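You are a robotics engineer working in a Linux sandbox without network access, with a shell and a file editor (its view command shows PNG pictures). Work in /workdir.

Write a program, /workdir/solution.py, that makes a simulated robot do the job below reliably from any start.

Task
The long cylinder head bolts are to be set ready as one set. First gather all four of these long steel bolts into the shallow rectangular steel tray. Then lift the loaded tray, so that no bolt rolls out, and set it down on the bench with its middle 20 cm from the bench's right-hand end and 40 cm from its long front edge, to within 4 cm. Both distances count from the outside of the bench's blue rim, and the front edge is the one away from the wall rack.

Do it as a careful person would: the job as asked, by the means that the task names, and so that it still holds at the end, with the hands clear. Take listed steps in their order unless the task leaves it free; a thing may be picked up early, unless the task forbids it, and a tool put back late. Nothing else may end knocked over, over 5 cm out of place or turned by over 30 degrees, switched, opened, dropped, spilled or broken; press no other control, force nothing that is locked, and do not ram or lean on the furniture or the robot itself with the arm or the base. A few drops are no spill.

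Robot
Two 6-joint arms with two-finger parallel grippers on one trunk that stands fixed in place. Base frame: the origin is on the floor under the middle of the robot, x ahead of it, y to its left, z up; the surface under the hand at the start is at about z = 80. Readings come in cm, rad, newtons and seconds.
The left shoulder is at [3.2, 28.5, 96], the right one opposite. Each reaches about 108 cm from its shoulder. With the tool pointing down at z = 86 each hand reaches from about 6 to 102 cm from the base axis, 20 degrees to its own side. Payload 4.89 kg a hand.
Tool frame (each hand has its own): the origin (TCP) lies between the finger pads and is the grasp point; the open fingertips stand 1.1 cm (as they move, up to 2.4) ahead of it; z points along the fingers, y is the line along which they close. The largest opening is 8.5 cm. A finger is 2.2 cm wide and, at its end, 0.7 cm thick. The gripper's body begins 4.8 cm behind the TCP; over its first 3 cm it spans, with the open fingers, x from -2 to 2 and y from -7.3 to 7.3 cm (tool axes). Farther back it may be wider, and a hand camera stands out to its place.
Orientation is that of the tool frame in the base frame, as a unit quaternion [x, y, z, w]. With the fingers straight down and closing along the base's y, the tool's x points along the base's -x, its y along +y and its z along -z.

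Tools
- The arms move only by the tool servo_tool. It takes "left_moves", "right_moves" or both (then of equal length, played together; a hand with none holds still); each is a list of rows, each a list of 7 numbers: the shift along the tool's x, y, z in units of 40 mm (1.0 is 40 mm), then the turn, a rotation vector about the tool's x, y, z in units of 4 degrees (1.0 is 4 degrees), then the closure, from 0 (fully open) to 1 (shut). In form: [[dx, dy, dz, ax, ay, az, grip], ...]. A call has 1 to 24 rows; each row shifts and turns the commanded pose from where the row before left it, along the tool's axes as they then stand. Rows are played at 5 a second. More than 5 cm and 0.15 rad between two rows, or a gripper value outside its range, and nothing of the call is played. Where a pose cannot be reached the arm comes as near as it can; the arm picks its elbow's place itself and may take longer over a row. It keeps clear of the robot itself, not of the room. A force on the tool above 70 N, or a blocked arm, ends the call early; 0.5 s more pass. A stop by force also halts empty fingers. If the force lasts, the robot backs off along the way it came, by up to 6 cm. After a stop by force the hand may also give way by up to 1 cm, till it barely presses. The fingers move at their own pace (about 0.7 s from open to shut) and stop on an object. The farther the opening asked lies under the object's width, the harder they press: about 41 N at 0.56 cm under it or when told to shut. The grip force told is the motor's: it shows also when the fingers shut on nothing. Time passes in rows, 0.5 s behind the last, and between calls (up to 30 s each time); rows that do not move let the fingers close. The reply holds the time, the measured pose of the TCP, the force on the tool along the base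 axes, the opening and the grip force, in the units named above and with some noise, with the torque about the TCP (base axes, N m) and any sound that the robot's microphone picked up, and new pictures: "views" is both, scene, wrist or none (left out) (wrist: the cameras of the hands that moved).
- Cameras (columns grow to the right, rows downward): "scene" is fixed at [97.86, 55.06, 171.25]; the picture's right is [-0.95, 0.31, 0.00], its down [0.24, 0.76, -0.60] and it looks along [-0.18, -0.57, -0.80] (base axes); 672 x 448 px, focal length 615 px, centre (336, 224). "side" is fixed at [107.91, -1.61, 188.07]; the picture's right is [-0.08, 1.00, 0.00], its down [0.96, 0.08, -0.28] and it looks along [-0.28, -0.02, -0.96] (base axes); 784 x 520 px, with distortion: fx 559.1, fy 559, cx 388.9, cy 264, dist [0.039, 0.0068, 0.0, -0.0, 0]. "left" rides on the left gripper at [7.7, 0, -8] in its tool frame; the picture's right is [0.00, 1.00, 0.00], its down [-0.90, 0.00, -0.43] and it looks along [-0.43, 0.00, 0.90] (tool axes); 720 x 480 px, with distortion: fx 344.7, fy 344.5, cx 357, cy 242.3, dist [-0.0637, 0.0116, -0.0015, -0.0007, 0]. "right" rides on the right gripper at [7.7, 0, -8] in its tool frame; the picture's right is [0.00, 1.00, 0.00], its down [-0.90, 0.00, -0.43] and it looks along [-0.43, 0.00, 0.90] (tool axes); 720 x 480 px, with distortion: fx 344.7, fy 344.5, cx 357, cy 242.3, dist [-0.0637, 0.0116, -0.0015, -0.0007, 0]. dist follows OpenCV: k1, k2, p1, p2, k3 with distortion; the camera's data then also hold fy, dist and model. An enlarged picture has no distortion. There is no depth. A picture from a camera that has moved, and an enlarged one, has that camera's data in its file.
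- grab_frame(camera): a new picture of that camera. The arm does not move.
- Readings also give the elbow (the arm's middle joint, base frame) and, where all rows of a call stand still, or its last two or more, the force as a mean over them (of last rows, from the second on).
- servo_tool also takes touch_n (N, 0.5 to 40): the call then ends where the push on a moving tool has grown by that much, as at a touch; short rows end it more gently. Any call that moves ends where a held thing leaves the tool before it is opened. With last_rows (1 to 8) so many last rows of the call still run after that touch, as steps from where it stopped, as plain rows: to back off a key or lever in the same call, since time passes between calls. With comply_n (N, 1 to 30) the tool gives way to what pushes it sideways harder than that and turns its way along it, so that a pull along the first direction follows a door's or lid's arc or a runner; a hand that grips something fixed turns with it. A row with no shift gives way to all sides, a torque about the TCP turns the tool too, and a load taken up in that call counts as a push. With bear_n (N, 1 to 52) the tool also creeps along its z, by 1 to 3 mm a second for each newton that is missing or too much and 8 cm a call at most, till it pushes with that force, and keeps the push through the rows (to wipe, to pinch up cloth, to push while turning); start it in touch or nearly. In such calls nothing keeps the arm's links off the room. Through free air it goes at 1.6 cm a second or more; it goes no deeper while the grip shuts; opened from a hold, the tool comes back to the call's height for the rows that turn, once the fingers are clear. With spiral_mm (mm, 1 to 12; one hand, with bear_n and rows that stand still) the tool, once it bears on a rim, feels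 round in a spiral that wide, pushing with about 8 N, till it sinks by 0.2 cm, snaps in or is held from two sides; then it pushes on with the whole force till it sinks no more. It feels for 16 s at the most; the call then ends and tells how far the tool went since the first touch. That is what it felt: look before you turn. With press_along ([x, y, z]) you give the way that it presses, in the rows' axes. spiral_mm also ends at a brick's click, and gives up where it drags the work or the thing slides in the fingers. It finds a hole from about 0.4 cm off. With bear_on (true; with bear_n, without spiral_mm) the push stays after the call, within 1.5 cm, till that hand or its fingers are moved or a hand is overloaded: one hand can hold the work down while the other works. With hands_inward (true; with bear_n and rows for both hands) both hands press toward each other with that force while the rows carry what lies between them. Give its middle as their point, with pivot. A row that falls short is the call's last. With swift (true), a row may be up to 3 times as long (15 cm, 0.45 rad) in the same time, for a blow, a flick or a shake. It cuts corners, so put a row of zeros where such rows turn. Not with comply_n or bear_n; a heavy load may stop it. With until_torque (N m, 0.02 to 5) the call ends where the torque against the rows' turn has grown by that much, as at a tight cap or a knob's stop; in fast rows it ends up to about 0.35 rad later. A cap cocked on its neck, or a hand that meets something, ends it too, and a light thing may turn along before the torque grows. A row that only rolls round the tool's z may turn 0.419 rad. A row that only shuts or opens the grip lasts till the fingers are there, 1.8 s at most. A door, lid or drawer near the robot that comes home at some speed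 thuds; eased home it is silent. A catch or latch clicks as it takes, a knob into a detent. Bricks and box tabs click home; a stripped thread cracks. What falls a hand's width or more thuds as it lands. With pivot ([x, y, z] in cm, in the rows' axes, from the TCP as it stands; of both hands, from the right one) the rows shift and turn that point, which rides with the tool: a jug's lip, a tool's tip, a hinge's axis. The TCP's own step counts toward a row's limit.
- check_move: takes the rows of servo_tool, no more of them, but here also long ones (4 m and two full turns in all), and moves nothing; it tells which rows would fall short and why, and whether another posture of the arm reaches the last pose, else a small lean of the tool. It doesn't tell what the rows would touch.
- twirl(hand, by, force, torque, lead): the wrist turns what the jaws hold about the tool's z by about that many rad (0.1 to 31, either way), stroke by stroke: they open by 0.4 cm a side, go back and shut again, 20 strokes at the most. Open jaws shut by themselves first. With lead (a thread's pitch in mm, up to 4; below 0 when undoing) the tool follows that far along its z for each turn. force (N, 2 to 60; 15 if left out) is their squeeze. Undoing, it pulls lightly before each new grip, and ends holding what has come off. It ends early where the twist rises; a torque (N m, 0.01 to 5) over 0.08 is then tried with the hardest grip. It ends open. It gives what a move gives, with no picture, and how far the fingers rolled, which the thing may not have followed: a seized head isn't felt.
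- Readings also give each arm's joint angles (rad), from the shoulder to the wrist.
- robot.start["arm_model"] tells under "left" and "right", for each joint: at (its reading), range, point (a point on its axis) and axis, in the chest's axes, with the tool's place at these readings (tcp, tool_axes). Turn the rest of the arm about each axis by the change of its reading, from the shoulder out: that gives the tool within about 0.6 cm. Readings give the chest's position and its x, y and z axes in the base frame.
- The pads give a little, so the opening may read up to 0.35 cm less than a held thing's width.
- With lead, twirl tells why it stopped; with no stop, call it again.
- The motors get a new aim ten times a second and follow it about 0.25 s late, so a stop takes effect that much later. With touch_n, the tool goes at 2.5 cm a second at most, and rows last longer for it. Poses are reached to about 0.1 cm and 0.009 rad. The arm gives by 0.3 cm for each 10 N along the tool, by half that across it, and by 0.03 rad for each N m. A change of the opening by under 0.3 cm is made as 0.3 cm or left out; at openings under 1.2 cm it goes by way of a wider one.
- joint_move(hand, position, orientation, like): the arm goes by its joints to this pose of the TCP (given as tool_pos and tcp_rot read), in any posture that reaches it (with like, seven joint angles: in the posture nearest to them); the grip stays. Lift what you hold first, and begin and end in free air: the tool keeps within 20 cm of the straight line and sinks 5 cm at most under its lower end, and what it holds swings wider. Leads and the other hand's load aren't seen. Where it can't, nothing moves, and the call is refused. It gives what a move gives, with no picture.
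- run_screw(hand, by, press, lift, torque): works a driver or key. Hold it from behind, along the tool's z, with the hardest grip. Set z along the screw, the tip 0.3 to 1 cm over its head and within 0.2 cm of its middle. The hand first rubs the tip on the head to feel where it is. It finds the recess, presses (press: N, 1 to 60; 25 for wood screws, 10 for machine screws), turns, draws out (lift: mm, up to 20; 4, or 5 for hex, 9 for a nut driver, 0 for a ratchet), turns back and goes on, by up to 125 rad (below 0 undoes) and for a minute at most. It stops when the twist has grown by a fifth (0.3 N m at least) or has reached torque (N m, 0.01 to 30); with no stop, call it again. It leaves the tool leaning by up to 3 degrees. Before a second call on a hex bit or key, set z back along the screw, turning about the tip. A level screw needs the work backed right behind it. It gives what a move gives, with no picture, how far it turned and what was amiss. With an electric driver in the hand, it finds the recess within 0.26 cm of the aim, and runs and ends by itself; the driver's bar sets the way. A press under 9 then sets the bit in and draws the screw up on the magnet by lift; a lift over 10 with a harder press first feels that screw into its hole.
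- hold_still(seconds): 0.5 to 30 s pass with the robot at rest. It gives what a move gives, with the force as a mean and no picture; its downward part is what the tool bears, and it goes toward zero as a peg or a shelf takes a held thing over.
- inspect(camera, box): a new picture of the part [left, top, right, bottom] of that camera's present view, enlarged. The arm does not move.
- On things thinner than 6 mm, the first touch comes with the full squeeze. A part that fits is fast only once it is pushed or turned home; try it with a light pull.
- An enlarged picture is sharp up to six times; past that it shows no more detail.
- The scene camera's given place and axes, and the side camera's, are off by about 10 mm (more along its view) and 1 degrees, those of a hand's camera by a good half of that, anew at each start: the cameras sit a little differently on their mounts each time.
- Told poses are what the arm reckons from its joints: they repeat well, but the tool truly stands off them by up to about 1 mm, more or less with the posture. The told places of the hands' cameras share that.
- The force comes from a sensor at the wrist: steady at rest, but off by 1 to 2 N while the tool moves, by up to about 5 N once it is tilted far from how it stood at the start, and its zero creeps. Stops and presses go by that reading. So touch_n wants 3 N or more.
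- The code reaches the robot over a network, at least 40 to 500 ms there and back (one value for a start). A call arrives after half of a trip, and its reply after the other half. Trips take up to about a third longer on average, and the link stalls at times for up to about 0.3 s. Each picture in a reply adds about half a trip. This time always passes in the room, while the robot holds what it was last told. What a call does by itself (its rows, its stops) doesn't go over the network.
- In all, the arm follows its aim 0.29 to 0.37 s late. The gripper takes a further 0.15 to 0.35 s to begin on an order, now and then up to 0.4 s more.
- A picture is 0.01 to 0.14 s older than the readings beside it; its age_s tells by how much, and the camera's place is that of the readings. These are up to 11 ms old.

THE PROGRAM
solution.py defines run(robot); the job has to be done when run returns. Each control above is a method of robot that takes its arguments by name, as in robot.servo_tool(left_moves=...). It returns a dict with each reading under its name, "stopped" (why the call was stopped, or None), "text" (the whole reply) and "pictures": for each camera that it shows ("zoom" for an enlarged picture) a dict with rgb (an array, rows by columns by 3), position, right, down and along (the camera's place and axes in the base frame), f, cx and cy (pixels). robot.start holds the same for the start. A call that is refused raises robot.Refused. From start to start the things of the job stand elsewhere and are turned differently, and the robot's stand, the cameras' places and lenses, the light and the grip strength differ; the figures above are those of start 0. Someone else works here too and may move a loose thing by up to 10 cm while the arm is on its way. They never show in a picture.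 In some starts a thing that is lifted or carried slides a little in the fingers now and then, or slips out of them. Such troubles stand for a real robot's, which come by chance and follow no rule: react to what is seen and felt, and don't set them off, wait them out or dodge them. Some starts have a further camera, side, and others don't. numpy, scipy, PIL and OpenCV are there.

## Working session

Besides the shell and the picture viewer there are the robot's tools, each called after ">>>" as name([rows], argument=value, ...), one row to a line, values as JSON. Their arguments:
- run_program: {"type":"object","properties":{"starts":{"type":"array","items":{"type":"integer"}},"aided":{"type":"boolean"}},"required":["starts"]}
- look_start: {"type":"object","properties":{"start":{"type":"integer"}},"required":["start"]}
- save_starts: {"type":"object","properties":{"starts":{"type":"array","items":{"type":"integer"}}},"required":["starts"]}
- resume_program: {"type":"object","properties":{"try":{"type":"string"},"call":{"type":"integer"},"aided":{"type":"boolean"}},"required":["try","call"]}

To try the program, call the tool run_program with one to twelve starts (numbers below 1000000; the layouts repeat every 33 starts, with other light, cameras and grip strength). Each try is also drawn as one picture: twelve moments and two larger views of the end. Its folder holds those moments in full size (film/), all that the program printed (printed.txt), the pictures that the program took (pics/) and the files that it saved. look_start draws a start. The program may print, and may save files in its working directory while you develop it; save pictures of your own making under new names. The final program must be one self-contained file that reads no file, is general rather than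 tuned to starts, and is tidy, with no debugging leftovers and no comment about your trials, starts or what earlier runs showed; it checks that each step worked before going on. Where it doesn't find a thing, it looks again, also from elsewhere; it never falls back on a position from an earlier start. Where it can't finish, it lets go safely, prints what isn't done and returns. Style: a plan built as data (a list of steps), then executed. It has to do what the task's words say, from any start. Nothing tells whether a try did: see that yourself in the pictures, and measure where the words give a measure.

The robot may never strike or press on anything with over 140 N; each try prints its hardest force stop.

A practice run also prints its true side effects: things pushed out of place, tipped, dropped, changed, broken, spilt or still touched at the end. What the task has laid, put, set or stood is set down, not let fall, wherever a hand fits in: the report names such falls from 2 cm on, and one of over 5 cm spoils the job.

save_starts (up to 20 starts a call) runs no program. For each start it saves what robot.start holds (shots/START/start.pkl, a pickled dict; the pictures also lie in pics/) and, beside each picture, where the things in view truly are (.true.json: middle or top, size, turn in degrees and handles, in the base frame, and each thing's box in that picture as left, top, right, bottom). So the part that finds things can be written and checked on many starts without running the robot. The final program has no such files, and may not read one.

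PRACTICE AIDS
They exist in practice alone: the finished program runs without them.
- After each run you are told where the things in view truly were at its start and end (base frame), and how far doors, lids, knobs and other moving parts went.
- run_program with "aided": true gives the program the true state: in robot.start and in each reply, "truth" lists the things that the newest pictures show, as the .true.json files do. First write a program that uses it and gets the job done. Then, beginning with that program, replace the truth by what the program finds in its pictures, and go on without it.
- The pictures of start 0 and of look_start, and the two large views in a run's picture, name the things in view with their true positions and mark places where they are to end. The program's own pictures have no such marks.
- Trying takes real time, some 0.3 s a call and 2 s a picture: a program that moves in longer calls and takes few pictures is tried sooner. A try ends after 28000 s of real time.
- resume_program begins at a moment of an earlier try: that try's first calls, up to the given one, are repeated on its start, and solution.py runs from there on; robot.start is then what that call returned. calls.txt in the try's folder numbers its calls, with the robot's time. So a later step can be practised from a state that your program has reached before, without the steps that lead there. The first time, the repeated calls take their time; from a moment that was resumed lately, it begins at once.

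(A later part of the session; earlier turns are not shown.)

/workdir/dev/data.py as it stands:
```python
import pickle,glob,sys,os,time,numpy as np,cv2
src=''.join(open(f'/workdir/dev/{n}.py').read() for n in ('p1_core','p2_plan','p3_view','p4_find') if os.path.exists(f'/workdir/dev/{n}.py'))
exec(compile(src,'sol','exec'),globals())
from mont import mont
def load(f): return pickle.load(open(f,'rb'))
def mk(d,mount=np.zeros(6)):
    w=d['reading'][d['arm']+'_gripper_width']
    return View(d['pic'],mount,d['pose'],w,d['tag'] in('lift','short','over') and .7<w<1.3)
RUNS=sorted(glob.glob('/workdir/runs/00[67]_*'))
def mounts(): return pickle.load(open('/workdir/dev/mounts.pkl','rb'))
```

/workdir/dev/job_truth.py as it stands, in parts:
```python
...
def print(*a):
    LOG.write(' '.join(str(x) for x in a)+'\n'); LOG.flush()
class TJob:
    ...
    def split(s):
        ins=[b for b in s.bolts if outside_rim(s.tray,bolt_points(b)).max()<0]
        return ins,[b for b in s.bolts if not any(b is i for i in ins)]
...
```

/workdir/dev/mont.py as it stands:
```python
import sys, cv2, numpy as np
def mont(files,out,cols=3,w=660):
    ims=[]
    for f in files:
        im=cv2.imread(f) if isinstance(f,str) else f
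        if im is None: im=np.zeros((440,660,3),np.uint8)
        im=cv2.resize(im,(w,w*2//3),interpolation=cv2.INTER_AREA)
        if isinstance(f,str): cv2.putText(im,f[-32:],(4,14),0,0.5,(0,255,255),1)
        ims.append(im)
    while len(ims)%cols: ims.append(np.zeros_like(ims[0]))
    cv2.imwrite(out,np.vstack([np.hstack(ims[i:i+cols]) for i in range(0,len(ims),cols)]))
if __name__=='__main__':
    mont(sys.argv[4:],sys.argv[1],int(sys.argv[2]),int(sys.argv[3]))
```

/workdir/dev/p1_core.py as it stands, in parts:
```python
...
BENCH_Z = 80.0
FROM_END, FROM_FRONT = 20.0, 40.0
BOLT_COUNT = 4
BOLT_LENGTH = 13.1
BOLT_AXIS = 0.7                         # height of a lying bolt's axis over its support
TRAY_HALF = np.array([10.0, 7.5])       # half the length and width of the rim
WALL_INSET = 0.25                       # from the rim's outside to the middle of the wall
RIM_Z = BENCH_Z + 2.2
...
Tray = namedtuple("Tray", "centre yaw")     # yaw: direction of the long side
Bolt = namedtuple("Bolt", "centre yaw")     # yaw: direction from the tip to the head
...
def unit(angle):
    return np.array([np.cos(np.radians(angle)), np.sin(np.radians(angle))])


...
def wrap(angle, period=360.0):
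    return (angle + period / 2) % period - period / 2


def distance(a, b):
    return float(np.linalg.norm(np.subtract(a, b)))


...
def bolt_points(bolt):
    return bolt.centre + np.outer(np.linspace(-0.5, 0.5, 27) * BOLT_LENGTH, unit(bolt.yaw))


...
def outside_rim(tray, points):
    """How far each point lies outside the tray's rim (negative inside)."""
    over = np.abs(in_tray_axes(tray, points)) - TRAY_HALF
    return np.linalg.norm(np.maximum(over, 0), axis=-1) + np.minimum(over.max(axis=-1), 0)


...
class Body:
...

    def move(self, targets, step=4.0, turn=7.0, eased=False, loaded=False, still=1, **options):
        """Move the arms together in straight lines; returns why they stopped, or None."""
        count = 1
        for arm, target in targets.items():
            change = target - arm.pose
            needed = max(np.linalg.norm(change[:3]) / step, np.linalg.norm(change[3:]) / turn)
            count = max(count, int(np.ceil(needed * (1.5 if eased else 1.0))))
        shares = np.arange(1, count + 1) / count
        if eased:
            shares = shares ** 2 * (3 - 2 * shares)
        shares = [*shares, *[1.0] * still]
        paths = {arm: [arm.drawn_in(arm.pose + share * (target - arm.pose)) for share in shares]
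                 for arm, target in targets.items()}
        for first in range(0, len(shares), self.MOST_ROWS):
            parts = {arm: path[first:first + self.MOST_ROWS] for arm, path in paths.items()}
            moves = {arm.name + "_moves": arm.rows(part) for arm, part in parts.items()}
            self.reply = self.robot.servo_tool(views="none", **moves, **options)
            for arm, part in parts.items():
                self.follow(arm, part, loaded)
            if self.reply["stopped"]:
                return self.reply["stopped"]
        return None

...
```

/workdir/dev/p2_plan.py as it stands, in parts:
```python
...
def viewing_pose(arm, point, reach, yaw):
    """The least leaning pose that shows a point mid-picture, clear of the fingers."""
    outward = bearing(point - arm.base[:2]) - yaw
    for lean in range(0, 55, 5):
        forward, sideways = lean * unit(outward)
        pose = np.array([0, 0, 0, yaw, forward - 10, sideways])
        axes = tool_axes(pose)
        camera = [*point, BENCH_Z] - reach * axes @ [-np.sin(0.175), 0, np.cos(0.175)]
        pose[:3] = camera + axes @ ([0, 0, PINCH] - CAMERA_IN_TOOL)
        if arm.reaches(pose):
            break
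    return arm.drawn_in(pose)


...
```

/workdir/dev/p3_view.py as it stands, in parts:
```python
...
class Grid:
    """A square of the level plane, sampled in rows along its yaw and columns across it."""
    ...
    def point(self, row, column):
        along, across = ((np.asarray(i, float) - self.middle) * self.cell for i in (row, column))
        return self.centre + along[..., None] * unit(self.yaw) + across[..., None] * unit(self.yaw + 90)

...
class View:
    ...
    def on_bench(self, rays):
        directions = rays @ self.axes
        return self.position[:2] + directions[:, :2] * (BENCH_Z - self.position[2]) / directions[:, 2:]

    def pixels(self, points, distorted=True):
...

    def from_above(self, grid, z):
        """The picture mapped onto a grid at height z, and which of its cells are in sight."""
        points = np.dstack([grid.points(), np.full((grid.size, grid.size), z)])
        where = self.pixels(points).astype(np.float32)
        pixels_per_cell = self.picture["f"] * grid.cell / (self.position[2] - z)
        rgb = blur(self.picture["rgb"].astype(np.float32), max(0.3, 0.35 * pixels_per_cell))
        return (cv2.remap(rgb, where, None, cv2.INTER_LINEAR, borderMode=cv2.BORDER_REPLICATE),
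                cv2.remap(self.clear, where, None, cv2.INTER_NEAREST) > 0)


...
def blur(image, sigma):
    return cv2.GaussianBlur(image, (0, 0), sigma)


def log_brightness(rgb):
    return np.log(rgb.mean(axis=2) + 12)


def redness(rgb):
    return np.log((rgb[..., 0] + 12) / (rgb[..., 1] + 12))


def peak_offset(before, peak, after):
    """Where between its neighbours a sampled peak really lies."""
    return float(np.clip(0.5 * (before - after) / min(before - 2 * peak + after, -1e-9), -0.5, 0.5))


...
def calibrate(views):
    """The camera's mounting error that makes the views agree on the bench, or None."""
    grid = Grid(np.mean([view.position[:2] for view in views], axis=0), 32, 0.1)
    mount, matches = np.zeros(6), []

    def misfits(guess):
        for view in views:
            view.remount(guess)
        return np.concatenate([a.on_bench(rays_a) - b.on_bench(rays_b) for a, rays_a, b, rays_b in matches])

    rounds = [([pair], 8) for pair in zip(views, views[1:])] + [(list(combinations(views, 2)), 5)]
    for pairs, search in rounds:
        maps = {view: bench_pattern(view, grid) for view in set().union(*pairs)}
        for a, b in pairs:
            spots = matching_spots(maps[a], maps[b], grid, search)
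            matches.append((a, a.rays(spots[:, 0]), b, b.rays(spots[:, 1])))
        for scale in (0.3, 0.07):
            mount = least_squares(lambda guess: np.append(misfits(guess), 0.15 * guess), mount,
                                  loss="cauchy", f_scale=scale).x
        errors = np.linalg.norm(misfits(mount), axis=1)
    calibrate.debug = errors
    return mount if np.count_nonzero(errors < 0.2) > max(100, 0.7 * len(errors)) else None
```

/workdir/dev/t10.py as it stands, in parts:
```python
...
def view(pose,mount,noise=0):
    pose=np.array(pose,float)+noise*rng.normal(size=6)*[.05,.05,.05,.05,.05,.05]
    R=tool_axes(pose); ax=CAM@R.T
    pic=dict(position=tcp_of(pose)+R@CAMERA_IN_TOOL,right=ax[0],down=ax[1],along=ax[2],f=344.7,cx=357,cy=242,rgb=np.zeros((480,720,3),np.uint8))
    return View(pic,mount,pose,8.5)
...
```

View /workdir/dev/m1.png

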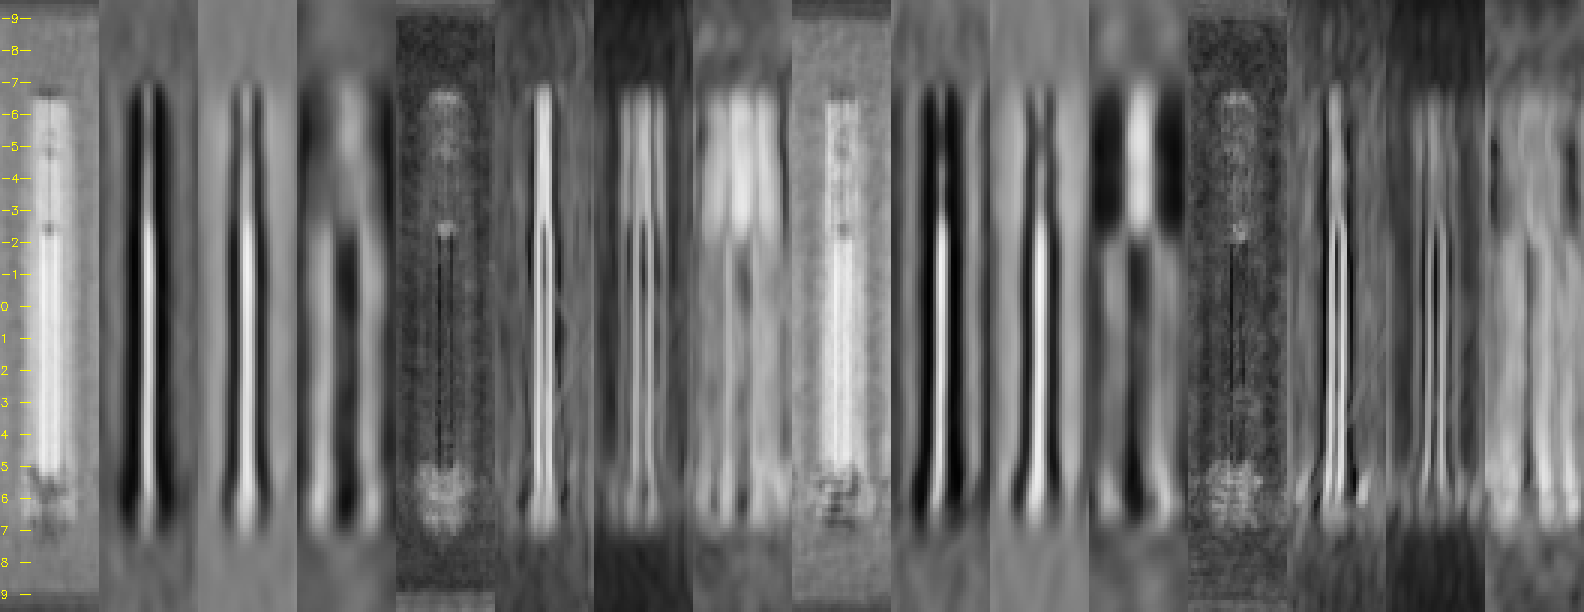

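```bash
cd /workdir/dev; cat > p4_find.py <<'E'


# ---------------------------------------------------------------- finding the tray and the bolts

class LineMap:
    """How strongly straight edges of each direction show in a view, seen from above."""

    def __init__(self, view, centre, half, cell, z, sharpness):
        self.grid = Grid(centre, half, cell)
        rgb, in_sight = view.from_above(self.grid, z)
        self.in_sight = cv2.erode(in_sight.astype(np.float32), np.ones((3, 3)))
        self.brightness = log_brightness(rgb)
        xx = yy = xy = 0.0
        for channel in (self.brightness, 2 * redness(rgb)):
            gx, gy = np.gradient(blur(channel, sharpness / cell) - blur(channel, 0.5 / cell), cell)
            xx, yy, xy = xx + gx * gx, yy + gy * gy, xy + gx * gy
        strength = xx + yy + 0.35 ** 2
        self.doubled = np.dstack([(xx - yy) / strength, 2 * xy / strength]).astype(np.float32)

    def turned(self, yaw):
        """A grid along the yaw and, on it: the evidence for lines along it (negative for
        lines across it), what is in sight, and the brightness."""
        grid = Grid(self.grid.centre, self.grid.middle * self.grid.cell, self.grid.cell, yaw)
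        turn = cv2.getRotationMatrix2D((grid.middle, grid.middle), -yaw, 1.0)
        lines = self.doubled @ -unit(2 * yaw).astype(np.float32) * self.in_sight
        return grid, *(cv2.warpAffine(image, turn, lines.shape)
                       for image in (lines, self.in_sight, self.brightness))


def strip_mean(image, cell, length, width, along=0.0, across=0.0):
    """For each cell, the image's mean over a strip that lies at this offset from the cell."""
    size = [2 * int(extent / cell / 2) + 1 for extent in (width, length)]
    shift = np.array([[1, 0, -across / cell], [0, 1, -along / cell]])
    return cv2.warpAffine(cv2.blur(image, size, borderType=cv2.BORDER_CONSTANT), shift, image.shape)


def best_rim(line_map, yaws, reach):
    """The best-fitting rim, and for each of its sides the evidence and the part in sight."""
    best, cell = (-np.inf, None, None), line_map.grid.cell
    length, width = 2 * TRAY_HALF - 2.5
    for yaw in yaws:
        grid, lines, in_sight, _ = line_map.turned(yaw)
        score, sides = 0.0, []
        for sign, size, outward in ((1, (length, 0), (0, 1)), (1, (length, 0), (0, -1)),
                                    (-1, (0, width), (1, 0)), (-1, (0, width), (-1, 0))):
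            rim, beyond = ((TRAY_HALF + offset) * outward for offset in (-0.15, 0.35))
            seen = strip_mean(in_sight, cell, *size, *rim)
            edge, outside = (sign * strip_mean(lines, cell, *size, *at) / (seen + 0.05) for at in (rim, beyond))
            score = score + (edge - 0.4 * np.maximum(outside, 0) - 0.2) * np.minimum(1, 2.5 * seen)
            sides.append((edge, seen))
        near = slice(grid.middle - int(reach / cell), grid.middle + int(reach / cell) + 1)
        window = score[near, near]
        spot = tuple(np.add(np.unravel_index(window.argmax(), window.shape), near.start))
        if score[spot] > best[0]:
            best = score[spot], Tray(grid.point(*spot), yaw), np.array([[e[spot], s[spot]] for e, s in sides])
    return best[1:]


def rim_profile(rgb, in_sight, cell):
    """For a strip along one wall, how much each column looks like the top of the rim:
    a thin bright line, with grey steel on its inside and the reddish bench on its outside."""
    bright, tint = (cv2.blur(image, (1, int(2.0 / cell))) for image in (log_brightness(rgb), redness(rgb)))
    ridge = blur(bright, 0.05 / cell) - blur(bright, 0.13 / cell)
    step = np.gradient(blur(tint, 0.1 / cell), cell, axis=1)
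    edge = np.abs(np.gradient(blur(bright, 0.06 / cell), cell, axis=1))
    evidence = np.tanh(ridge / 0.15) + 0.6 * np.tanh(step / 0.25) + 0.5 * np.tanh(edge / 3)
    seen = cv2.erode(in_sight.astype(np.float32), np.ones((9, 9)))
    return (evidence * seen).sum(axis=0) / (seen.sum(axis=0) + 2.0 / cell)


def fit_rim(view, tray, reach=1.3, cell=0.05):
    """The tray's exact place, fitted to the bright line of its rim."""
    best, border = (-np.inf, None), 8
    margin = int(reach / cell) + border
    for yaw in tray.yaw + np.arange(-3, 3.1, 0.75):
        grid = Grid(tray.centre, TRAY_HALF[0] + reach + 0.5, cell, yaw)
        maps = view.from_above(grid, RIM_Z)
        score, centre = 0.0, tray.centre
        for axis in (0, 1):
            rim = grid.middle + round((TRAY_HALF[axis] - 0.05) / cell)
            extent = grid.middle + round((TRAY_HALF[1 - axis] - 1.2) / cell)
            wall = np.s_[grid.size - extent:extent, rim - margin:rim + margin + 1]
            profile = 0.0
            for way in (1, -1):
                strips = (np.ascontiguousarray(np.swapaxes(m, 0, 1 - axis)[:, ::way][wall]) for m in maps)
                profile = profile + rim_profile(*strips, cell)[border:-border][::way]
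            score += profile.max()
            centre = centre + (profile.argmax() - len(profile) // 2) * cell * unit(yaw + 90 * axis)
        if score > best[0]:
            best = score, Tray(centre, yaw)
    return best[1]


def confirm_tray(view, tray, least_sides):
    """The tray's exact place if enough of its rim shows about where it is expected, or None."""
    line_map = LineMap(view, tray.centre, 14, 0.08, RIM_Z, 0.06)
    tray, sides = best_rim(line_map, tray.yaw + np.arange(-4, 4.1, 1.0), 0.8)
    edge, shown = sides[:, 0], sides[:, 1] > 0.25
    confirm_tray.debug = sides
    if shown.sum() >= least_sides and shown[:2].any() and shown[2:].any() and edge[shown].min() > 0.3:
        return fit_rim(view, tray)
    return None


def find_tray(view, around, reach=20.0):
    """The tray, searched for in any direction round a point, or None."""
    line_map = LineMap(view, around, 13 + reach, 0.2, RIM_Z, 0.12)
    return confirm_tray(view, best_rim(line_map, range(0, 180, 3), reach)[0], 3)


# The look of a bolt from above, as strips: what shows there, its weight, and the strip's
# length, width and place along the bolt, counted from the middle toward the head.
BOLT_LOOK = [("lines", 1.0, 7.2, 1.2, 1.4), ("ridge", 0.5, 7.2, 0, 1.4),            # bright shank
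             ("lines", 0.5, 3.6, 1.2, -4.5), ("rod", 0.25, 3.6, 0, -4.5),           # thread
             ("lines", -0.6, 1.2, 1.2, 5.9), ("ridge", 0.3, 1.2, 0, 5.9),           # head
             ("lines", -0.3, 2.0, 1.2, 7.9), ("ridge", -0.25, 2.0, 0, 8.1),         # nothing beyond it
             ("lines", -0.4, 2.0, 1.2, -7.7), ("ridge", -0.1, 2.0, 0, -7.9)]
LEAST_BOLT_SCORE = 1.0


def bolt_candidates(line_map, yaw):
    """The places that look like a bolt along this line, as (score, bolt)."""
    grid, lines, in_sight, brightness = line_map.turned(yaw)

    def contrast(width, flank):
        sides = [strip_mean(brightness, grid.cell, 1.0, width, 0, way * flank) for way in (0, -1, 1)]
        return np.tanh((sides[0] - (sides[1] + sides[2]) / 2) / 0.25) * in_sight

    ridge = contrast(0.3, 0.5)
    shows = {"lines": lines, "ridge": ridge, "rod": np.maximum(ridge, -contrast(0.8, 1.1))}
    for way in (1, -1):
        score = sum(weight * strip_mean(shows[what], grid.cell, length, width, way * along)
                    for what, weight, length, width, along in BOLT_LOOK)
        peaks = (score > LEAST_BOLT_SCORE) & (score == cv2.dilate(score, np.ones((31, 7))))
        for row, column in zip(*np.nonzero(peaks)):
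            yield score[row, column], Bolt(grid.point(row, column), wrap(yaw + 90 - 90 * way))


def find_bolts(view, around, reach):
    """The bolts that a view shows round a point, the clearest first."""
    line_map = LineMap(view, around, reach + 9, 0.125, BENCH_Z + 0.9, 0.08)
    candidates = [found for yaw in np.arange(0, 180, 2.5) for found in bolt_candidates(line_map, yaw)]
    bolts = []; find_bolts.debug=[]
    for s, bolt in sorted(candidates, key=lambda found: -found[0]):
        if all(overlap(bolt, other) < 0.35 for other in bolts):
            bolts.append(bolt); find_bolts.debug.append(s)
    return bolts


def overlap(bolt, other):
    """The part of a bolt's length that lies on another one."""
    gaps = np.linalg.norm(bolt_points(bolt)[:, None] - bolt_points(other), axis=-1).min(axis=1)
    return np.mean(gaps < 0.85)
E
cat > t16.py <<'E'
from data import *
import data
from multiprocessing import Pool
cv2.setNumThreads(1)
M=mounts()
def one(f):
    d=load(f); run=os.path.dirname(f); v=mk(d,M[run,d['arm']])
    if d['tray']['centre'][2]>81.2: return None
    c=v.on_bench(np.array([[0,-0.1,1.]]))[0]; reach={'overview':24,'tray':20}.get(d['tag'],9)
    if d['tag'] in('loaded','end'): c=np.array(d['tray']['centre'][:2])
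    if d['tag']=='bolt': c=d['pose'][:2]
    t=time.time(); B=find_bolts(v,c,reach); t=time.time()-t; S=list(find_bolts.debug)
    tray=Tray(np.array(d['tray']['centre'][:2]),d['tray']['yaw'])
    res=[];used=set()
    for b in d['bolts']:
        bc=np.array(b['centre'][:2])
        ks=[k for k in range(len(B)) if distance(B[k].centre,bc)<3 and abs((B[k].centre-bc)@unit(B[k].yaw+90))<.8]
        if ks:
            k=ks[0]; used.add(k); e=B[k].centre-bc
            res.append(('tp',S[k],e@unit(B[k].yaw),e@unit(B[k].yaw+90),wrap(B[k].yaw-b['yaw']-90),outside_rim(tray,bc)))
        else:
            px=v.pixels(np.array([[*p,80.8] for p in bolt_points(Bolt(bc,b['yaw']+90))])).round().astype(int)
            vis=np.mean([(0<=x<720 and 0<=y<480 and v.clear[y,x]>0) for x,y in px])
            if vis>.95 and distance(bc,c)<reach: res.append(('miss',0,*bc,b['centre'][2],outside_rim(tray,bc)))
    for k in range(len(B)):
        if k not in used: res.append(('fp',S[k],*B[k].centre,B[k].yaw,outside_rim(tray,bolt_points(B[k])).mean()))
    return f,d['tag'],t,res
if __name__=='__main__':
    fs=[f for run in RUNS for f in sorted(glob.glob(run+'/v*.pkl')) if f[:-4].split('_')[-1] in('overview','tray','bolt','loaded','end')]
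    with Pool(2) as p: R=[r for r in p.map(one,fs) if r]
    pickle.dump(R,open('boltres.pkl','wb'))
    for tag in('overview','tray','bolt','loaded','end'):
        rr=[x for r in R if r[1]==tag for x in r[3]]; tp=np.array([x[1:] for x in rr if x[0]=='tp']); fp=np.array([x[1] for x in rr if x[0]=='fp']+[0])
        print(tag,'t',np.mean([r[2] for r in R if r[1]==tag]).round(1),'tp',len(tp),np.percentile(tp[:,0],[0,2,10,50]).round(2),'along',np.percentile(abs(tp[:,1]),[50,95,100]).round(2),'lat',np.percentile(abs(tp[:,2]),[50,95,100]).round(2),'flip',(abs(tp[:,3])>150).sum(),'miss',sum(x[0]=='miss' for x in rr),'fp',len(fp),np.sort(fp)[::-1][:8].round(2))
E
time timeout 550 python3 t16.py
```

```text
overview t 3.7 tp 92 [1.62 1.75 1.87 2.11] along [0.21 0.87 1.2 ] lat [0.07 0.22 0.79] flip 4 miss 0 fp 582 [1.85 1.83 1.8  1.79 1.79 1.76 1.76 1.75]
tray t 2.9 tp 47 [1.04 1.15 1.7  2.  ] along [0.27 0.74 1.27] lat [0.06 0.27 0.42] flip 2 miss 0 fp 419 [2.11 2.07 2.03 2.02 2.01 2.01 1.96 1.95]
bolt t 1.0 tp 120 [1.14 1.42 2.08 2.35] along [0.13 0.85 2.57] lat [0.11 0.23 0.34] flip 2 miss 0 fp 382 [1.78 1.77 1.75 1.74 1.72 1.68 1.68 1.67]
loaded t 1.1 tp 157 [1.11 1.19 1.73 1.91] along [0.2  0.88 1.59] lat [0.07 0.21 0.54] flip 6 miss 0 fp 1349 [2.1  2.1  2.09 2.09 2.09 2.07 2.06 2.06]
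end t 1.2 tp 62 [1.7  1.72 1.82 1.92] along [0.19 0.58 1.25] lat [0.08 0.32 0.61] flip 3 miss 0 fp 392 [2.12 1.98 1.9  1.9  1.87 1.86 1.79 1.78]
real	2m29.840s
user	4m50.289s
sys	0m0.572s
```

```bash
cd /workdir/dev; cat > t17.py <<'E'
from data import *
R=load('boltres.pkl')
fp=np.array([x[1:] for r in R for x in r[3] if x[0]=='fp'])
for lo,hi in zip([-9,-4,-3,-2.5,-2,-1.5,-1,-.5,0,.5,1,1.5,2,3,5],[-4,-3,-2.5,-2,-1.5,-1,-.5,0,.5,1,1.5,2,3,5,99]):
    s=fp[(fp[:,4]>=lo)&(fp[:,4]<hi),0]; print(lo,hi,len(s),np.sort(s)[::-1][[0,1,2,5,10]].round(2) if len(s)>10 else s.round(2))
for r in R:
    for x in r[3]:
        if x[0]=='tp' and x[1]<1.65: print(r[0][18:-4],np.round(x[1:],2))
        if x[0]=='fp' and x[1]>1.5 and abs(x[5])>1.5: print('   FP',r[0][18:-4],np.round(x[1:],2))
E
python3 t17.py | head -90
```

```text
-9 -4 122 [1.3  1.29 1.28 1.23 1.2 ]
-4 -3 47 [1.24 1.23 1.23 1.21 1.19]
-3 -2.5 12 [1.72 1.72 1.15 1.1  1.03]
-2.5 -2 14 [1.79 1.22 1.12 1.07 1.06]
-2 -1.5 15 [1.78 1.16 1.14 1.07 1.05]
-1.5 -1 33 [1.5  1.47 1.44 1.36 1.23]
-1 -0.5 373 [2.12 2.11 2.07 2.03 2.01]
-0.5 0 264 [2.1  2.1  2.09 2.07 1.98]
0 0.5 300 [1.72 1.61 1.58 1.55 1.53]
0.5 1 135 [1.72 1.7  1.7  1.69 1.66]
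1 1.5 13 [1.75 1.73 1.71 1.2  1.03]
1.5 2 1 [1.01]
2 3 6 [1.13 1.04 1.03 1.15 1.15 1.12]
3 5 8 [1.1  1.01 1.11 1.11 1.32 1.05 1.09 1.07]
5 99 1776 [1.85 1.8  1.77 1.74 1.69]
   FP start7/v09_bolt [ 1.77 76.15  5.41  5.    5.34]
   FP start7/v18_bolt [ 1.63 74.17 -4.63  5.   12.45]
   FP start7/v23_bolt [  1.68  74.65 -14.7    5.    21.08]
start8/v08_tray [ 1.04  0.35  0.   -5.   12.43]
   FP start8/v08_tray [  1.6  125.87  12.77  90.    21.77]
   FP start8/v08_tray [  1.59 126.06 -15.37 -87.5   22.6 ]
   FP start8/v21_loaded [  1.72 100.14  -2.31  57.5   -2.57]
   FP start8/v26_loaded [  1.72 100.34  -1.99  57.5   -2.61]
   FP start8/v32_tray [  1.79 100.47  -2.1   57.5   -2.49]
   FP start8/v32_tray [  1.66 125.96  12.5   87.5   21.6 ]
   FP start8/v32_tray [  1.58 126.2  -15.41 -87.5   22.74]
   FP start8/v32_tray [   1.51  124.61  -11.83 -107.5    20.2 ]
start0/v08_tray [   1.34    1.27   -0.41 -177.5    10.46]
   FP start0/v08_tray [  1.56 120.34 -10.3  -87.5   24.9 ]
   FP start0/v08_tray [   1.51  119.05   -5.78 -105.     22.41]
start0/v13_loaded [ 1.33  0.65  0.14 -2.5   9.21]
   FP start10/v07_overview [   1.76   89.46  -31.18 -165.     35.05]
   FP start10/v07_overview [  1.69  69.91 -30.7  -20.    36.04]
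   FP start10/v07_overview [  1.54  62.79 -31.03 175.    38.3 ]
start12/v08_tray [ 1.16  0.25 -0.06 -5.   20.44]
   FP start12/v08_tray [  1.74 120.32  13.21 -72.5   20.48]
   FP start12/v08_tray [  1.69 121.22  -1.89  80.    20.25]
   FP start12/v08_tray [  1.65 121.19  19.27  92.5   23.07]
   FP start12/v08_tray [  1.53 121.06 -14.06 -92.5   25.85]
start12/v13_loaded [ 1.19  0.65 -0.12  0.   12.  ]
start12/v13_loaded [ 1.15  0.66  0.04 -2.5  14.93]
start12/v18_loaded [ 1.11  0.77  0.54 -5.   14.93]
start13/v13_loaded [ 1.32  0.85 -0.02  0.   10.07]
   FP start14/v08_tray [   1.73  125.14   -5.16 -107.5    22.5 ]
   FP start14/v08_tray [  1.58 126.01  17.37  92.5   19.42]
start14/v13_loaded [ 1.64 -0.15 -0.12  1.   -2.99]
start14/v13_loaded [ 1.14  0.92  0.31 -2.5  10.18]
   FP start14/v33_tray [   1.73  125.33   -5.26 -107.5    22.6 ]
   FP start14/v33_tray [  1.57 126.16  17.15  92.5   19.24]
   FP start14/v38_tray [  1.69 125.57  -5.44  72.5   22.9 ]
   FP start14/v38_tray [  1.61 124.88  14.28 -67.5   17.9 ]
   FP start14/v38_tray [  1.61 125.53  16.51  97.5   18.4 ]
   FP start14/v38_tray [  1.55 126.36  18.85  92.5   19.22]
   FP start16/v08_tray [ 1.59 75.82  5.14  5.    5.68]
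start16/v17_bolt [ 1.27e+00  2.57e+00 -3.00e-02 -1.80e+02 -3.40e+00]
   FP start16/v20_bolt [  1.68  72.1    1.13 172.5    9.42]
   FP start16/v25_bolt [  1.67  69.81   1.45 172.5   11.69]
start16/v30_bolt [ 1.63  0.18  0.15 -2.5  10.76]
   FP start16/v30_bolt [ 1.6  68.59  1.59 -7.5  12.91]
   FP start16/v30_bolt [ 1.56 51.76 10.24 80.   29.74]
start16/v35_bolt [ 1.29  1.56  0.28 -5.   10.76]
   FP start16/v35_bolt [  1.78  83.43   6.98 -85.    -1.51]
   FP start16/v35_bolt [   1.74   49.82   10.54 -105.     31.68]
   FP start16/v35_bolt [  1.64  66.31   1.9  -10.    15.2 ]
start16/v40_bolt [ 1.14  0.24  0.11 -5.   10.76]
   FP start16/v40_bolt [  1.75  64.14   2.3  -10.    17.36]
   FP start18/v27_overview [  1.85 116.19  -8.99  75.    24.46]
   FP start18/v27_overview [  1.64 115.79  11.39 -70.    23.53]
   FP start18/v28_bolt [   1.58   68.22  -18.25 -167.5    14.55]
   FP start18/v33_bolt [   1.52   66.    -18.9  -167.5    16.41]
   FP start18/v43_bolt [  1.63  44.64 -19.46 -95.    34.89]
   FP start2/v07_overview [   1.65   88.41  -30.43 -167.5    34.91]
   FP start2/v07_overview [  1.6   76.52 -31.01  -7.5   37.79]
   FP start2/v08_tray [  1.62 121.28   2.63  82.5   23.53]
start2/v13_loaded [ 1.34  0.88 -0.03  0.    9.59]
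start3/v08_tray [ 1.2   0.43 -0.02 -5.   18.59]
   FP start3/v09_bolt [  1.51  72.41   0.32 177.5   10.78]
start3/v13_loaded [ 1.49  0.78 -0.03  0.    9.78]
   FP start3/v22_bolt [  1.55  72.38 -19.7  177.5   18.47]
   FP start5/v12_overview [  1.8  116.63  -8.91  75.    21.6 ]
   FP start5/v12_overview [  1.59 116.02  11.51 -67.5   22.29]
start5/v17_loaded [ 1.19  0.9  -0.05  0.   11.74]
start5/v30_overview [ 1.62  0.79 -0.16  1.5  -5.87]
   FP start5/v30_overview [  1.73 116.76  -8.97  75.    21.74]
   FP start5/v30_overview [  1.57 116.09  11.52 -70.    22.36]
   FP start5/v41_bolt [  1.62  46.65 -25.21 -80.    39.89]
   FP start9/v08_tray [   1.69  124.93   -9.68 -107.5    20.27]
   FP start9/v08_tray [  1.51 125.86  12.47  92.5   20.9 ]
```

```bash
cd /workdir/dev; cat > t12.py <<'E'
from data import *
M=mounts()
ims=[]
for run in RUNS[2:14]:
    d=load(run+'/v02_cal.pkl'); v=mk(d,M[run,d['arm']])
    g=Grid((62,-25),26,0.11); rgb,ok=v.from_above(g,80); rgb[~ok]*=0.5
    im=np.ascontiguousarray(rgb[::-1,::-1,::-1].astype(np.uint8))
    fx,ey=d['goal']-[40,20]
    r=int(round(g.middle-(fx-62)/.11)); c=int(round(g.middle-(ey+25)/.11))
    im[r,::8]=(0,255,255); im[::8,c]=(0,255,255)
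    ims.append(im)
cv2.imwrite('m1.png',np.vstack([np.hstack(ims[k:k+4]) for k in range(0,12,4)]))
E
python3 t12.py
```

```text
(no output)
```

View /workdir/dev/m1.png

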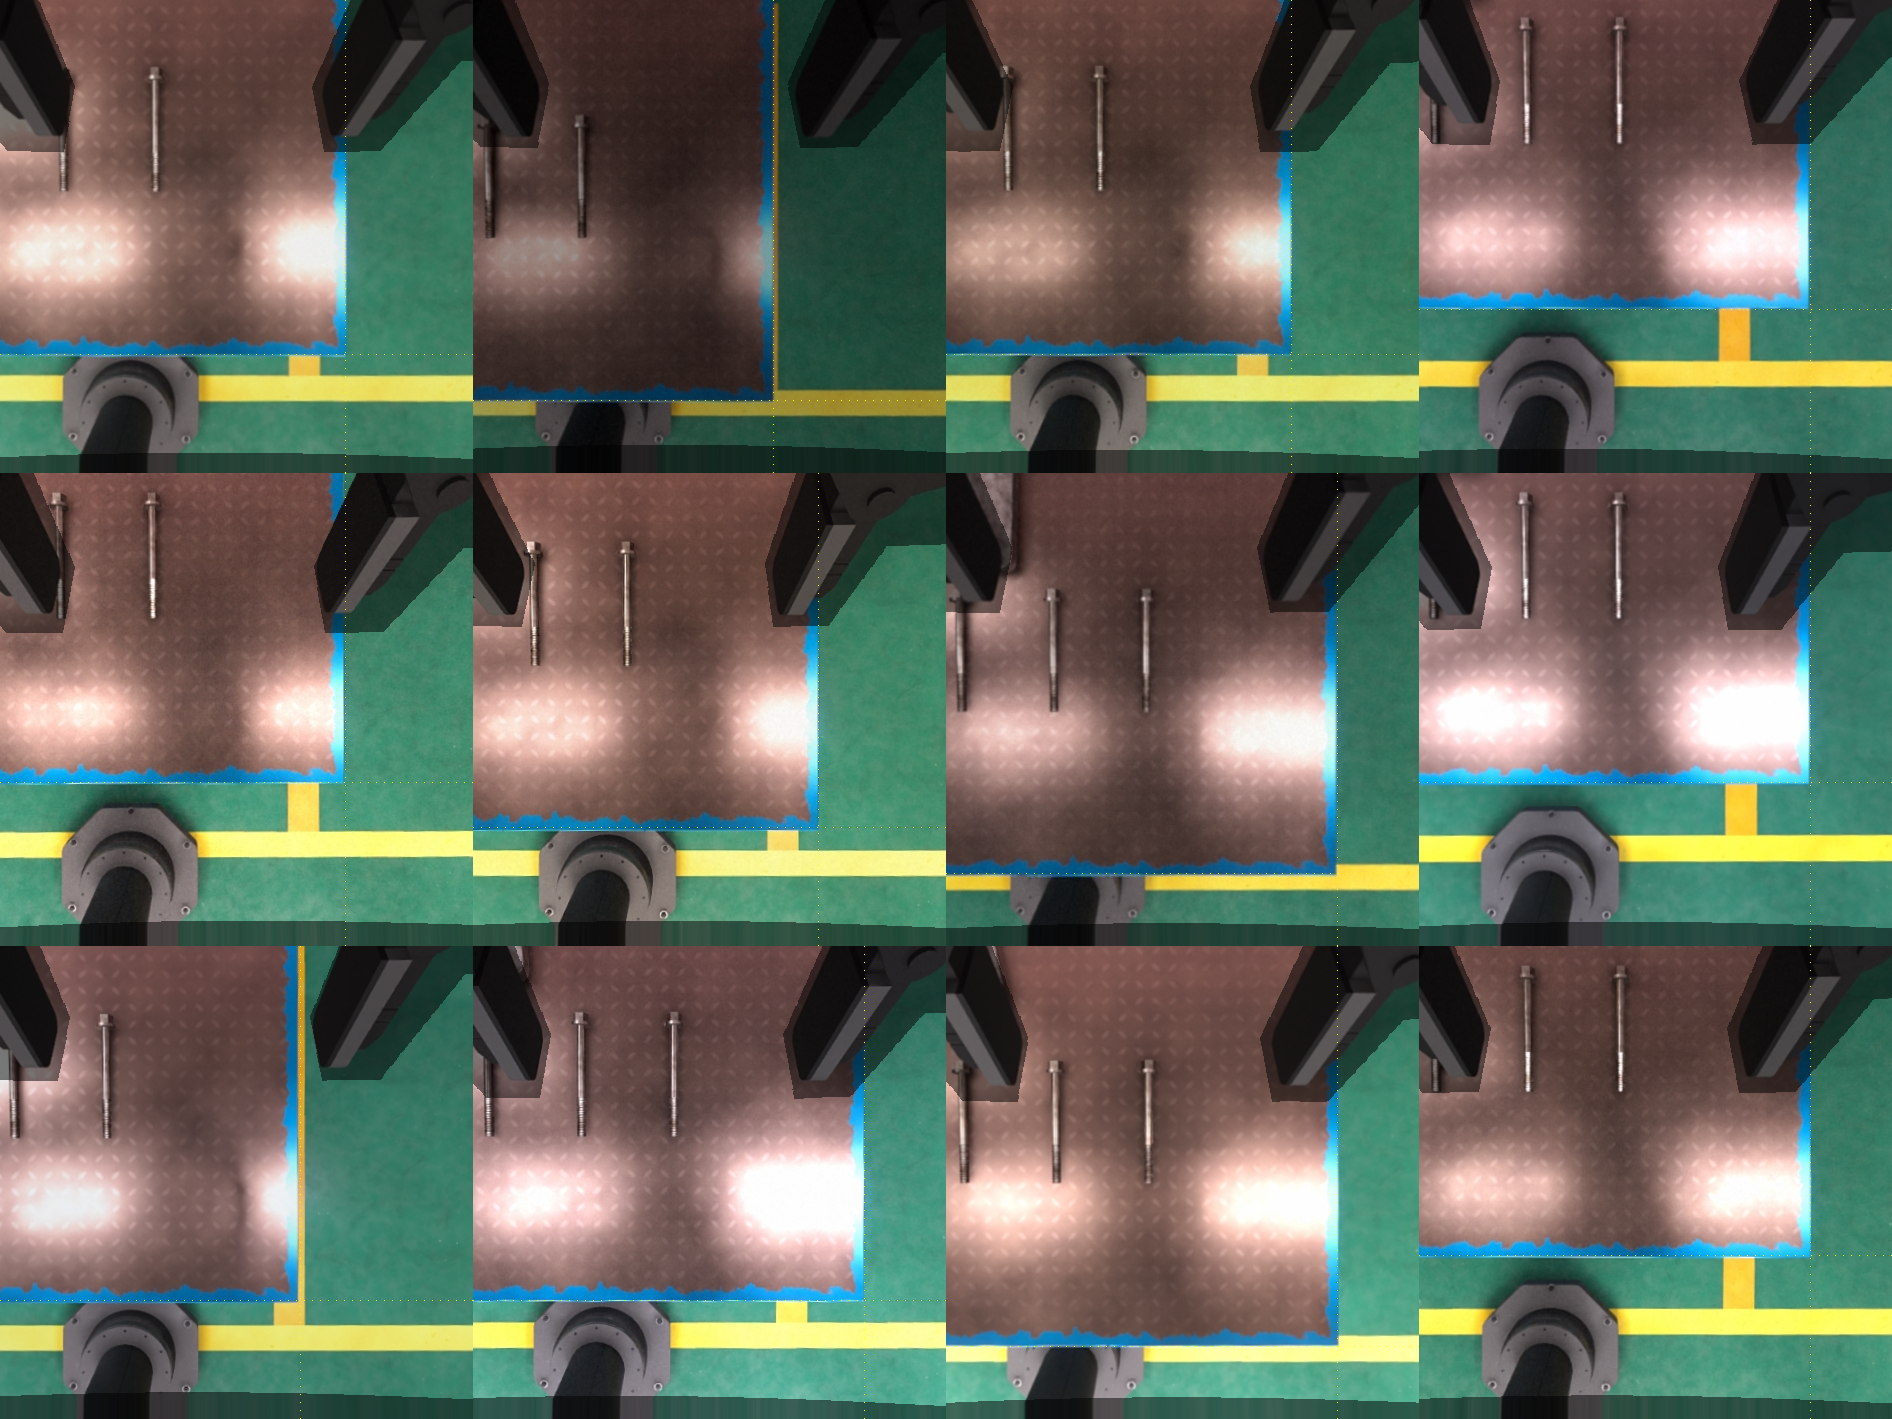

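```bash
cd /workdir/dev; python3 - <<'E'
s=open('p4_find.py').read()
i=s.index('def confirm_tray'); j=s.index('# The look of a bolt')
s=s[:i]+'''def rim_near(view, tray):
    """The best rim close to an expected one, with the evidence for each side that is in sight."""
    line_map = LineMap(view, tray.centre, 14, 0.08, RIM_Z, 0.06)
    tray, sides = best_rim(line_map, tray.yaw + np.arange(-4, 4.1, 1.0), 0.8)
    return tray, sides[sides[:, 1] > 0.25, 0]


def find_tray(view, around, reach):
    """The tray, searched for in any direction round a point, or None."""
    line_map = LineMap(view, around, 13 + reach, 0.2, RIM_Z, 0.12)
    tray, evidence = rim_near(view, best_rim(line_map, range(0, 180, 3), reach)[0])
    return fit_rim(view, tray) if len(evidence) >= 3 and evidence.min() > LEAST_RIM_EVIDENCE else None


def tray_gone(view, tray):
    """Whether a side of the tray is missing from where the view ought to show it."""
    return rim_near(view, tray)[1].min(initial=1.0) < LEAST_RIM_EVIDENCE


'''+s[j:]
s=s.replace('''class LineMap:''','''LEAST_RIM_EVIDENCE = 0.25


class LineMap:''')
s=s.replace("finding the tray and the bolts\n\nLEAST","finding things\n\nLEAST")
s=s.replace("LEAST_BOLT_SCORE = 1.0","LEAST_BOLT_SCORE = 1.5")
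s=s.replace('''        self.in_sight = cv2.erode(in_sight.astype(np.float32), np.ones((3, 3)))
''','''        by_blue_rim = cv2.dilate(blue_cells(rgb).astype(np.uint8), np.ones((15, 15))) > 0
        self.in_sight = cv2.erode((in_sight & ~by_blue_rim).astype(np.float32), np.ones((3, 3)))
''')
i=s.index('def find_bolts')
s=s[:i]+'''def part_of_wall(view, tray, bolt):
    """Whether what looks like a bolt runs along a wall's foot or along its top."""
    points = bolt_points(bolt)
    nearer = (RIM_Z - BOLT_Z) / (view.position[2] - BOLT_Z)
    at_foot = outside_rim(tray, points)
    at_top = outside_rim(tray, points + nearer * (view.position[:2] - points))
    return np.mean((np.abs(at_foot + 0.35) < 0.75) | (np.abs(at_top + 0.1) < 0.45)) > 0.6


def overlap(bolt, other):
    """The part of a bolt's length that is too close to another for them to be two."""
    gaps = np.linalg.norm(bolt_points(bolt)[:, None] - bolt_points(other), axis=-1)
    return np.mean(gaps.min(axis=1) < 1.3)


def find_bolts(view, around, reach, tray):
    """The bolts that a view shows round a point, the clearest first."""
    line_map = LineMap(view, around, reach + 9, 0.125, BOLT_Z, 0.08)
    candidates = [found for yaw in np.arange(0, 180, 2.5) for found in bolt_candidates(line_map, yaw)]
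    bolts = []; find_bolts.debug = []
    for s, bolt in sorted(candidates, key=lambda found: -found[0]):
        if (distance(bolt.centre, around) < reach and view.shows(bolt)
                and not part_of_wall(view, tray, bolt) and all(overlap(bolt, b) < 0.5 for b in bolts)):
            bolts.append(bolt); find_bolts.debug.append(s)
    return bolts[:BOLT_COUNT]


def find_goal(view):
    """The tray's goal, measured from the outside of the bench's blue rim, or None."""
    grid = Grid(view.position[:2], 40, 0.15)
    rgb, in_sight = view.from_above(grid, BENCH_Z)
    blue = blue_cells(rgb) & in_sight
    outlines = [grid.points()[blue & ~np.roll(blue, 1, axis) & np.roll(in_sight, 4, axis)] for axis in (0, 1)]

    def edge(axis, yaw):
        """The length and the place of the longest straight piece of an outline."""
        places = np.sort(outlines[axis] @ unit(yaw + 90 * axis))
        counts = np.searchsorted(places, places + 0.35) - np.arange(len(places))
        return counts.max() * grid.cell, np.median(places[counts.argmax():][:counts.max()])

    if not all(len(outline) for outline in outlines):
        return None
    yaws = np.arange(-15, 15.1, 0.25)
    lengths = np.array([edge(0, yaw)[0] + edge(1, yaw)[0] for yaw in yaws])
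    yaw = np.median(yaws[lengths > 0.97 * lengths.max()])
    (front_length, front), (end_length, end) = edge(0, yaw), edge(1, yaw)
    if front_length < 15 or end_length < 8:
        return None
    return (front + FROM_FRONT) * unit(yaw) + (end + FROM_END) * unit(yaw + 90)
'''
s=s.replace("BENCH_Z + 0.9","BOLT_Z")
open('p4_find.py','w').write(s)

s=open('p3_view.py').read()
s=s.replace("    calibrate.debug = errors\n","")
s=s.replace('''    def from_above(self''','''    def shows(self, bolt):
        """Whether nearly all of a bolt is in sight, and not from too low an angle."""
        points = np.insert(bolt_points(bolt), 2, BOLT_Z, axis=1)
        where = self.pixels(points)[None].astype(np.float32)
        height = self.position[2] - BOLT_Z
        aside = abs((bolt.centre - self.position[:2]) @ unit(bolt.yaw + 90))
        in_sight = cv2.remap(self.clear, where, None, cv2.INTER_NEAREST) > 0
        return in_sight.mean() > 0.9 and aside < 0.7 * height

    def from_above(self''')
s=s.replace('''def peak_offset''','''def blue_cells(rgb):
    red, green, blue = np.moveaxis(blur(rgb, 1.0), 2, 0)
    return (blue > 1.4 * red + 10) & (blue > 1.05 * green)


def peak_offset''')
open('p3_view.py','w').write(s)

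s=open('p1_core.py').read()
s=s.replace("BOLT_AXIS = 0.7                         # height of a lying bolt's axis over its support\n","BOLT_Z = BENCH_Z + 0.9                  # the height at which a lying bolt is seen\n")
s=s.replace("turn=7.0","turn=6.0")
open('p1_core.py','w').write(s)
s=open('p2_plan.py').read()
s=s.replace("forward - 10","forward - 14").replace("[-np.sin(0.175), 0, np.cos(0.175)]","[-np.sin(0.25), 0, np.cos(0.25)]")
open('p2_plan.py','w').write(s)
E
grep -n BOLT_AXIS *.py | head
sed -i 's/B=find_bolts(v,c,reach); /tray=Tray(np.array(d["tray"]["centre"][:2]),d["tray"]["yaw"]); B=find_bolts(v,c,reach,tray); /; s/if vis>.95 and/if v.shows(Bolt(bc,b["yaw"]+90)) and/; s/reach={.overview.:24,.tray.:20}/reach={"overview":28,"tray":20}/' t16.py
cat > t18.py <<'E'
from data import *
M=mounts()
for run in RUNS:
    out=[]
    for n in ('v02','v04','v06'):
        d=load(run+f'/{n}_cal.pkl'); v=mk(d,M[run,d['arm']]); t=time.time(); g=find_goal(v)
        out.append(None if g is None else (g-d['goal']).round(2))
    print(run[14:],out,round(time.time()-t,2))
import collections
S=collections.defaultdict(list); rng=np.random.default_rng(0)
for run in RUNS:
    for f in sorted(glob.glob(run+'/v*.pkl')):
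        d=load(f)
        if d['tag'] not in('tray','loaded','short','wall','end','overview') or d['tray']['centre'][2]>81.2: continue
        v=mk(d,M[run,d['arm']]); tr=Tray(np.array(d['tray']['centre'][:2]),d['tray']['yaw'])
        if d['tag'] in('short','wall'):
            ev=rim_near(v,Tray(tr.centre+rng.uniform(-.3,.3,2),tr.yaw))[1]
            moved=Tray(tr.centre+rng.uniform(2.5,8)*unit(rng.uniform(0,360)),tr.yaw)
            S[d['tag']].append((len(ev),ev.min(initial=1),tray_gone(v,moved)))
            if ev.min(initial=1)<.35: print(f,ev)
        else:
            t=find_tray(v,tr.centre+rng.uniform(-8,8,2),16)
            if t is None: print('none',f)
            else: S[d['tag']].append((distance(t.centre,tr.centre),abs(wrap(t.yaw-tr.yaw,180))))
for k,v in S.items(): print(k,len(v),np.min(v,0).round(2),np.mean(v,0).round(2),np.max(v,0).round(2))
E
timeout 280 python3 t18.py; timeout 280 python3 t16.py;  python3 t17.py | tail -n +16 | head -40
```

```text
006_start7 [array([-0.1 ,  0.22]), array([-0.04,  0.1 ]), None] 0.04
006_start8 [array([0.15, 0.26]), array([0.08, 0.05]), None] 0.04
007_start0 [array([-0.02, -0.09]), array([-0.07, -0.11]), None] 0.04
007_start10 [array([0.06, 0.14]), array([-0.17,  0.02]), array([-0.15, -0.08])] 0.04
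007_start12 [array([-0.02,  0.06]), array([0.12, 0.04]), None] 0.04
007_start13 [array([-0.04, -0.02]), array([ 0.01, -0.01]), None] 0.04
007_start14 [array([-0.09,  0.28]), array([-0.12,  0.25]), None] 0.04
007_start16 [array([-0.27,  0.14]), array([-0.3 ,  0.05]), None] 0.04
007_start18 [array([-0.09,  0.01]), array([-0.36,  0.01]), None] 0.04
007_start19 [array([-0.32,  0.01]), array([-0.24,  0.03]), None] 0.04
007_start2 [array([-0.26,  0.39]), array([-0.17,  0.16]), array([-0.27,  0.16])] 0.04
007_start3 [array([-0.03, -0.  ]), array([-0.06, -0.06]), None] 0.04
007_start5 [array([ 0.19, -0.08]), array([-0.05, -0.19]), None] 0.04
007_start9 [array([-0.29, -0.1 ]), array([-0.24, -0.14]), None] 0.04
/workdir/runs/007_start13/v29_wall.pkl [0.76771295 0.25413072 0.7938692  0.44108304]
overview 23 [0.02 0.  ] [0.15 0.28] [0.32 0.75]
tray 17 [0.01 0.  ] [0.12 0.22] [0.26 0.75]
short 61 [2.   0.38 0.  ] [2.89 0.73 0.82] [3.   0.82 1.  ]
loaded 61 [0.01 0.  ] [0.11 0.19] [0.25 0.75]
wall 34 [2.   0.25 0.  ] [2.71 0.77 0.76] [4.   0.87 1.  ]
end 16 [0.04 0.  ] [0.16 0.12] [0.27 0.75]
overview t 4.1 tp 89 [1.62 1.74 1.87 2.12] along [0.2  1.05 1.26] lat [0.07 0.21 0.28] flip 2 miss 0 fp 1 [0]
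tray t 2.5 tp 33 [1.69 1.7  1.79 1.97] along [0.38 0.82 1.18] lat [0.07 0.25 0.42] flip 1 miss 0 fp 2 [1.79 0.  ]
bolt t 1.0 tp 71 [1.69 2.01 2.12 2.31] along [0.15 0.86 1.02] lat [0.11 0.23 0.34] flip 1 miss 0 fp 6 [1.77 1.68 1.63 1.55 1.51 0.  ]
loaded t 1.0 tp 146 [1.64 1.7  1.79 1.91] along [0.16 0.6  1.59] lat [0.07 0.18 0.42] flip 6 miss 0 fp 7 [1.72 1.72 1.63 1.62 1.6  1.58 0.  ]
end t 1.0 tp 62 [1.7  1.72 1.82 1.92] along [0.19 0.58 1.25] lat [0.08 0.32 0.61] flip 3 miss 0 fp 1 [0]
   FP start7/v09_bolt [ 1.77 76.15  5.41  5.    5.34]
   FP start7/v18_bolt [ 1.63 74.17 -4.63  5.   12.45]
   FP start7/v23_bolt [  1.68  74.65 -14.7    5.    21.08]
   FP start8/v21_loaded [  1.72 100.14  -2.31  57.5   -2.57]
   FP start8/v26_loaded [  1.72 100.34  -1.99  57.5   -2.61]
   FP start8/v32_tray [  1.79 100.47  -2.1   57.5   -2.49]
start14/v13_loaded [ 1.64 -0.15 -0.12  1.   -2.99]
   FP start3/v09_bolt [  1.51  72.41   0.32 177.5   10.78]
   FP start3/v22_bolt [  1.55  72.38 -19.7  177.5   18.47]
start5/v30_overview [ 1.62  0.79 -0.16  1.5  -5.87]
```

```bash
cd /workdir/dev; cat > t19.py <<'E'
from data import *
R=load('boltres.pkl'); M=mounts(); ims=[]
def draw(v,tray,B,c,half=13,cell=.06):
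    g=Grid(c,half,cell); rgb,ok=v.from_above(g,BOLT_Z); rgb[~ok]*=.5
    im=np.ascontiguousarray(rgb[::-1,::-1,::-1].astype(np.uint8))
    px=lambda p:tuple((g.middle-(np.array(p)-g.centre)/cell)[::-1].round().astype(int).tolist())
    for b in B:
        P=bolt_points(b); cv2.line(im,px(P[0]),px(P[-1]),(0,255,0),1); cv2.circle(im,px(P[-1]),4,(0,0,255),1)
    return im
for r in R:
    fp=[x for x in r[3] if x[0]=='fp']
    if fp and (r[1]!='bolt' or 'start7/v09' in r[0]):
        print(r[0],[np.round(x[1:],2) for x in fp])
        d=load(r[0]); v=mk(d,M[os.path.dirname(r[0]),d['arm']])
        ims.append(draw(v,None,[Bolt(np.array(x[2:4]),x[4]) for x in fp],np.array(fp[0][2:4])))
while len(ims)%4: ims.append(ims[0]*0)
cv2.imwrite('m1.png',np.vstack([np.hstack(ims[k:k+4]) for k in range(0,len(ims),4)]))
E
python3 t19.py
```

```text
/workdir/runs/006_start7/v09_bolt.pkl [array([ 1.77, 76.15,  5.41,  5.  ,  5.34])]
/workdir/runs/006_start8/v21_loaded.pkl [array([  1.72, 100.14,  -2.31,  57.5 ,  -2.57])]
/workdir/runs/006_start8/v26_loaded.pkl [array([  1.72, 100.34,  -1.99,  57.5 ,  -2.61])]
/workdir/runs/006_start8/v32_tray.pkl [array([  1.79, 100.47,  -2.1 ,  57.5 ,  -2.49])]
/workdir/runs/007_start18/v32_loaded.pkl [array([ 1.58, 85.08, 11.78,  0.  , -1.11])]
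/workdir/runs/007_start18/v37_loaded.pkl [array([ 1.6 , 85.08, 11.78,  0.  , -1.11])]
/workdir/runs/007_start18/v42_loaded.pkl [array([ 1.62, 85.08, 11.78,  0.  , -1.11])]
/workdir/runs/007_start18/v47_loaded.pkl [array([ 1.63, 85.08, 11.78,  0.  , -1.11])]
```

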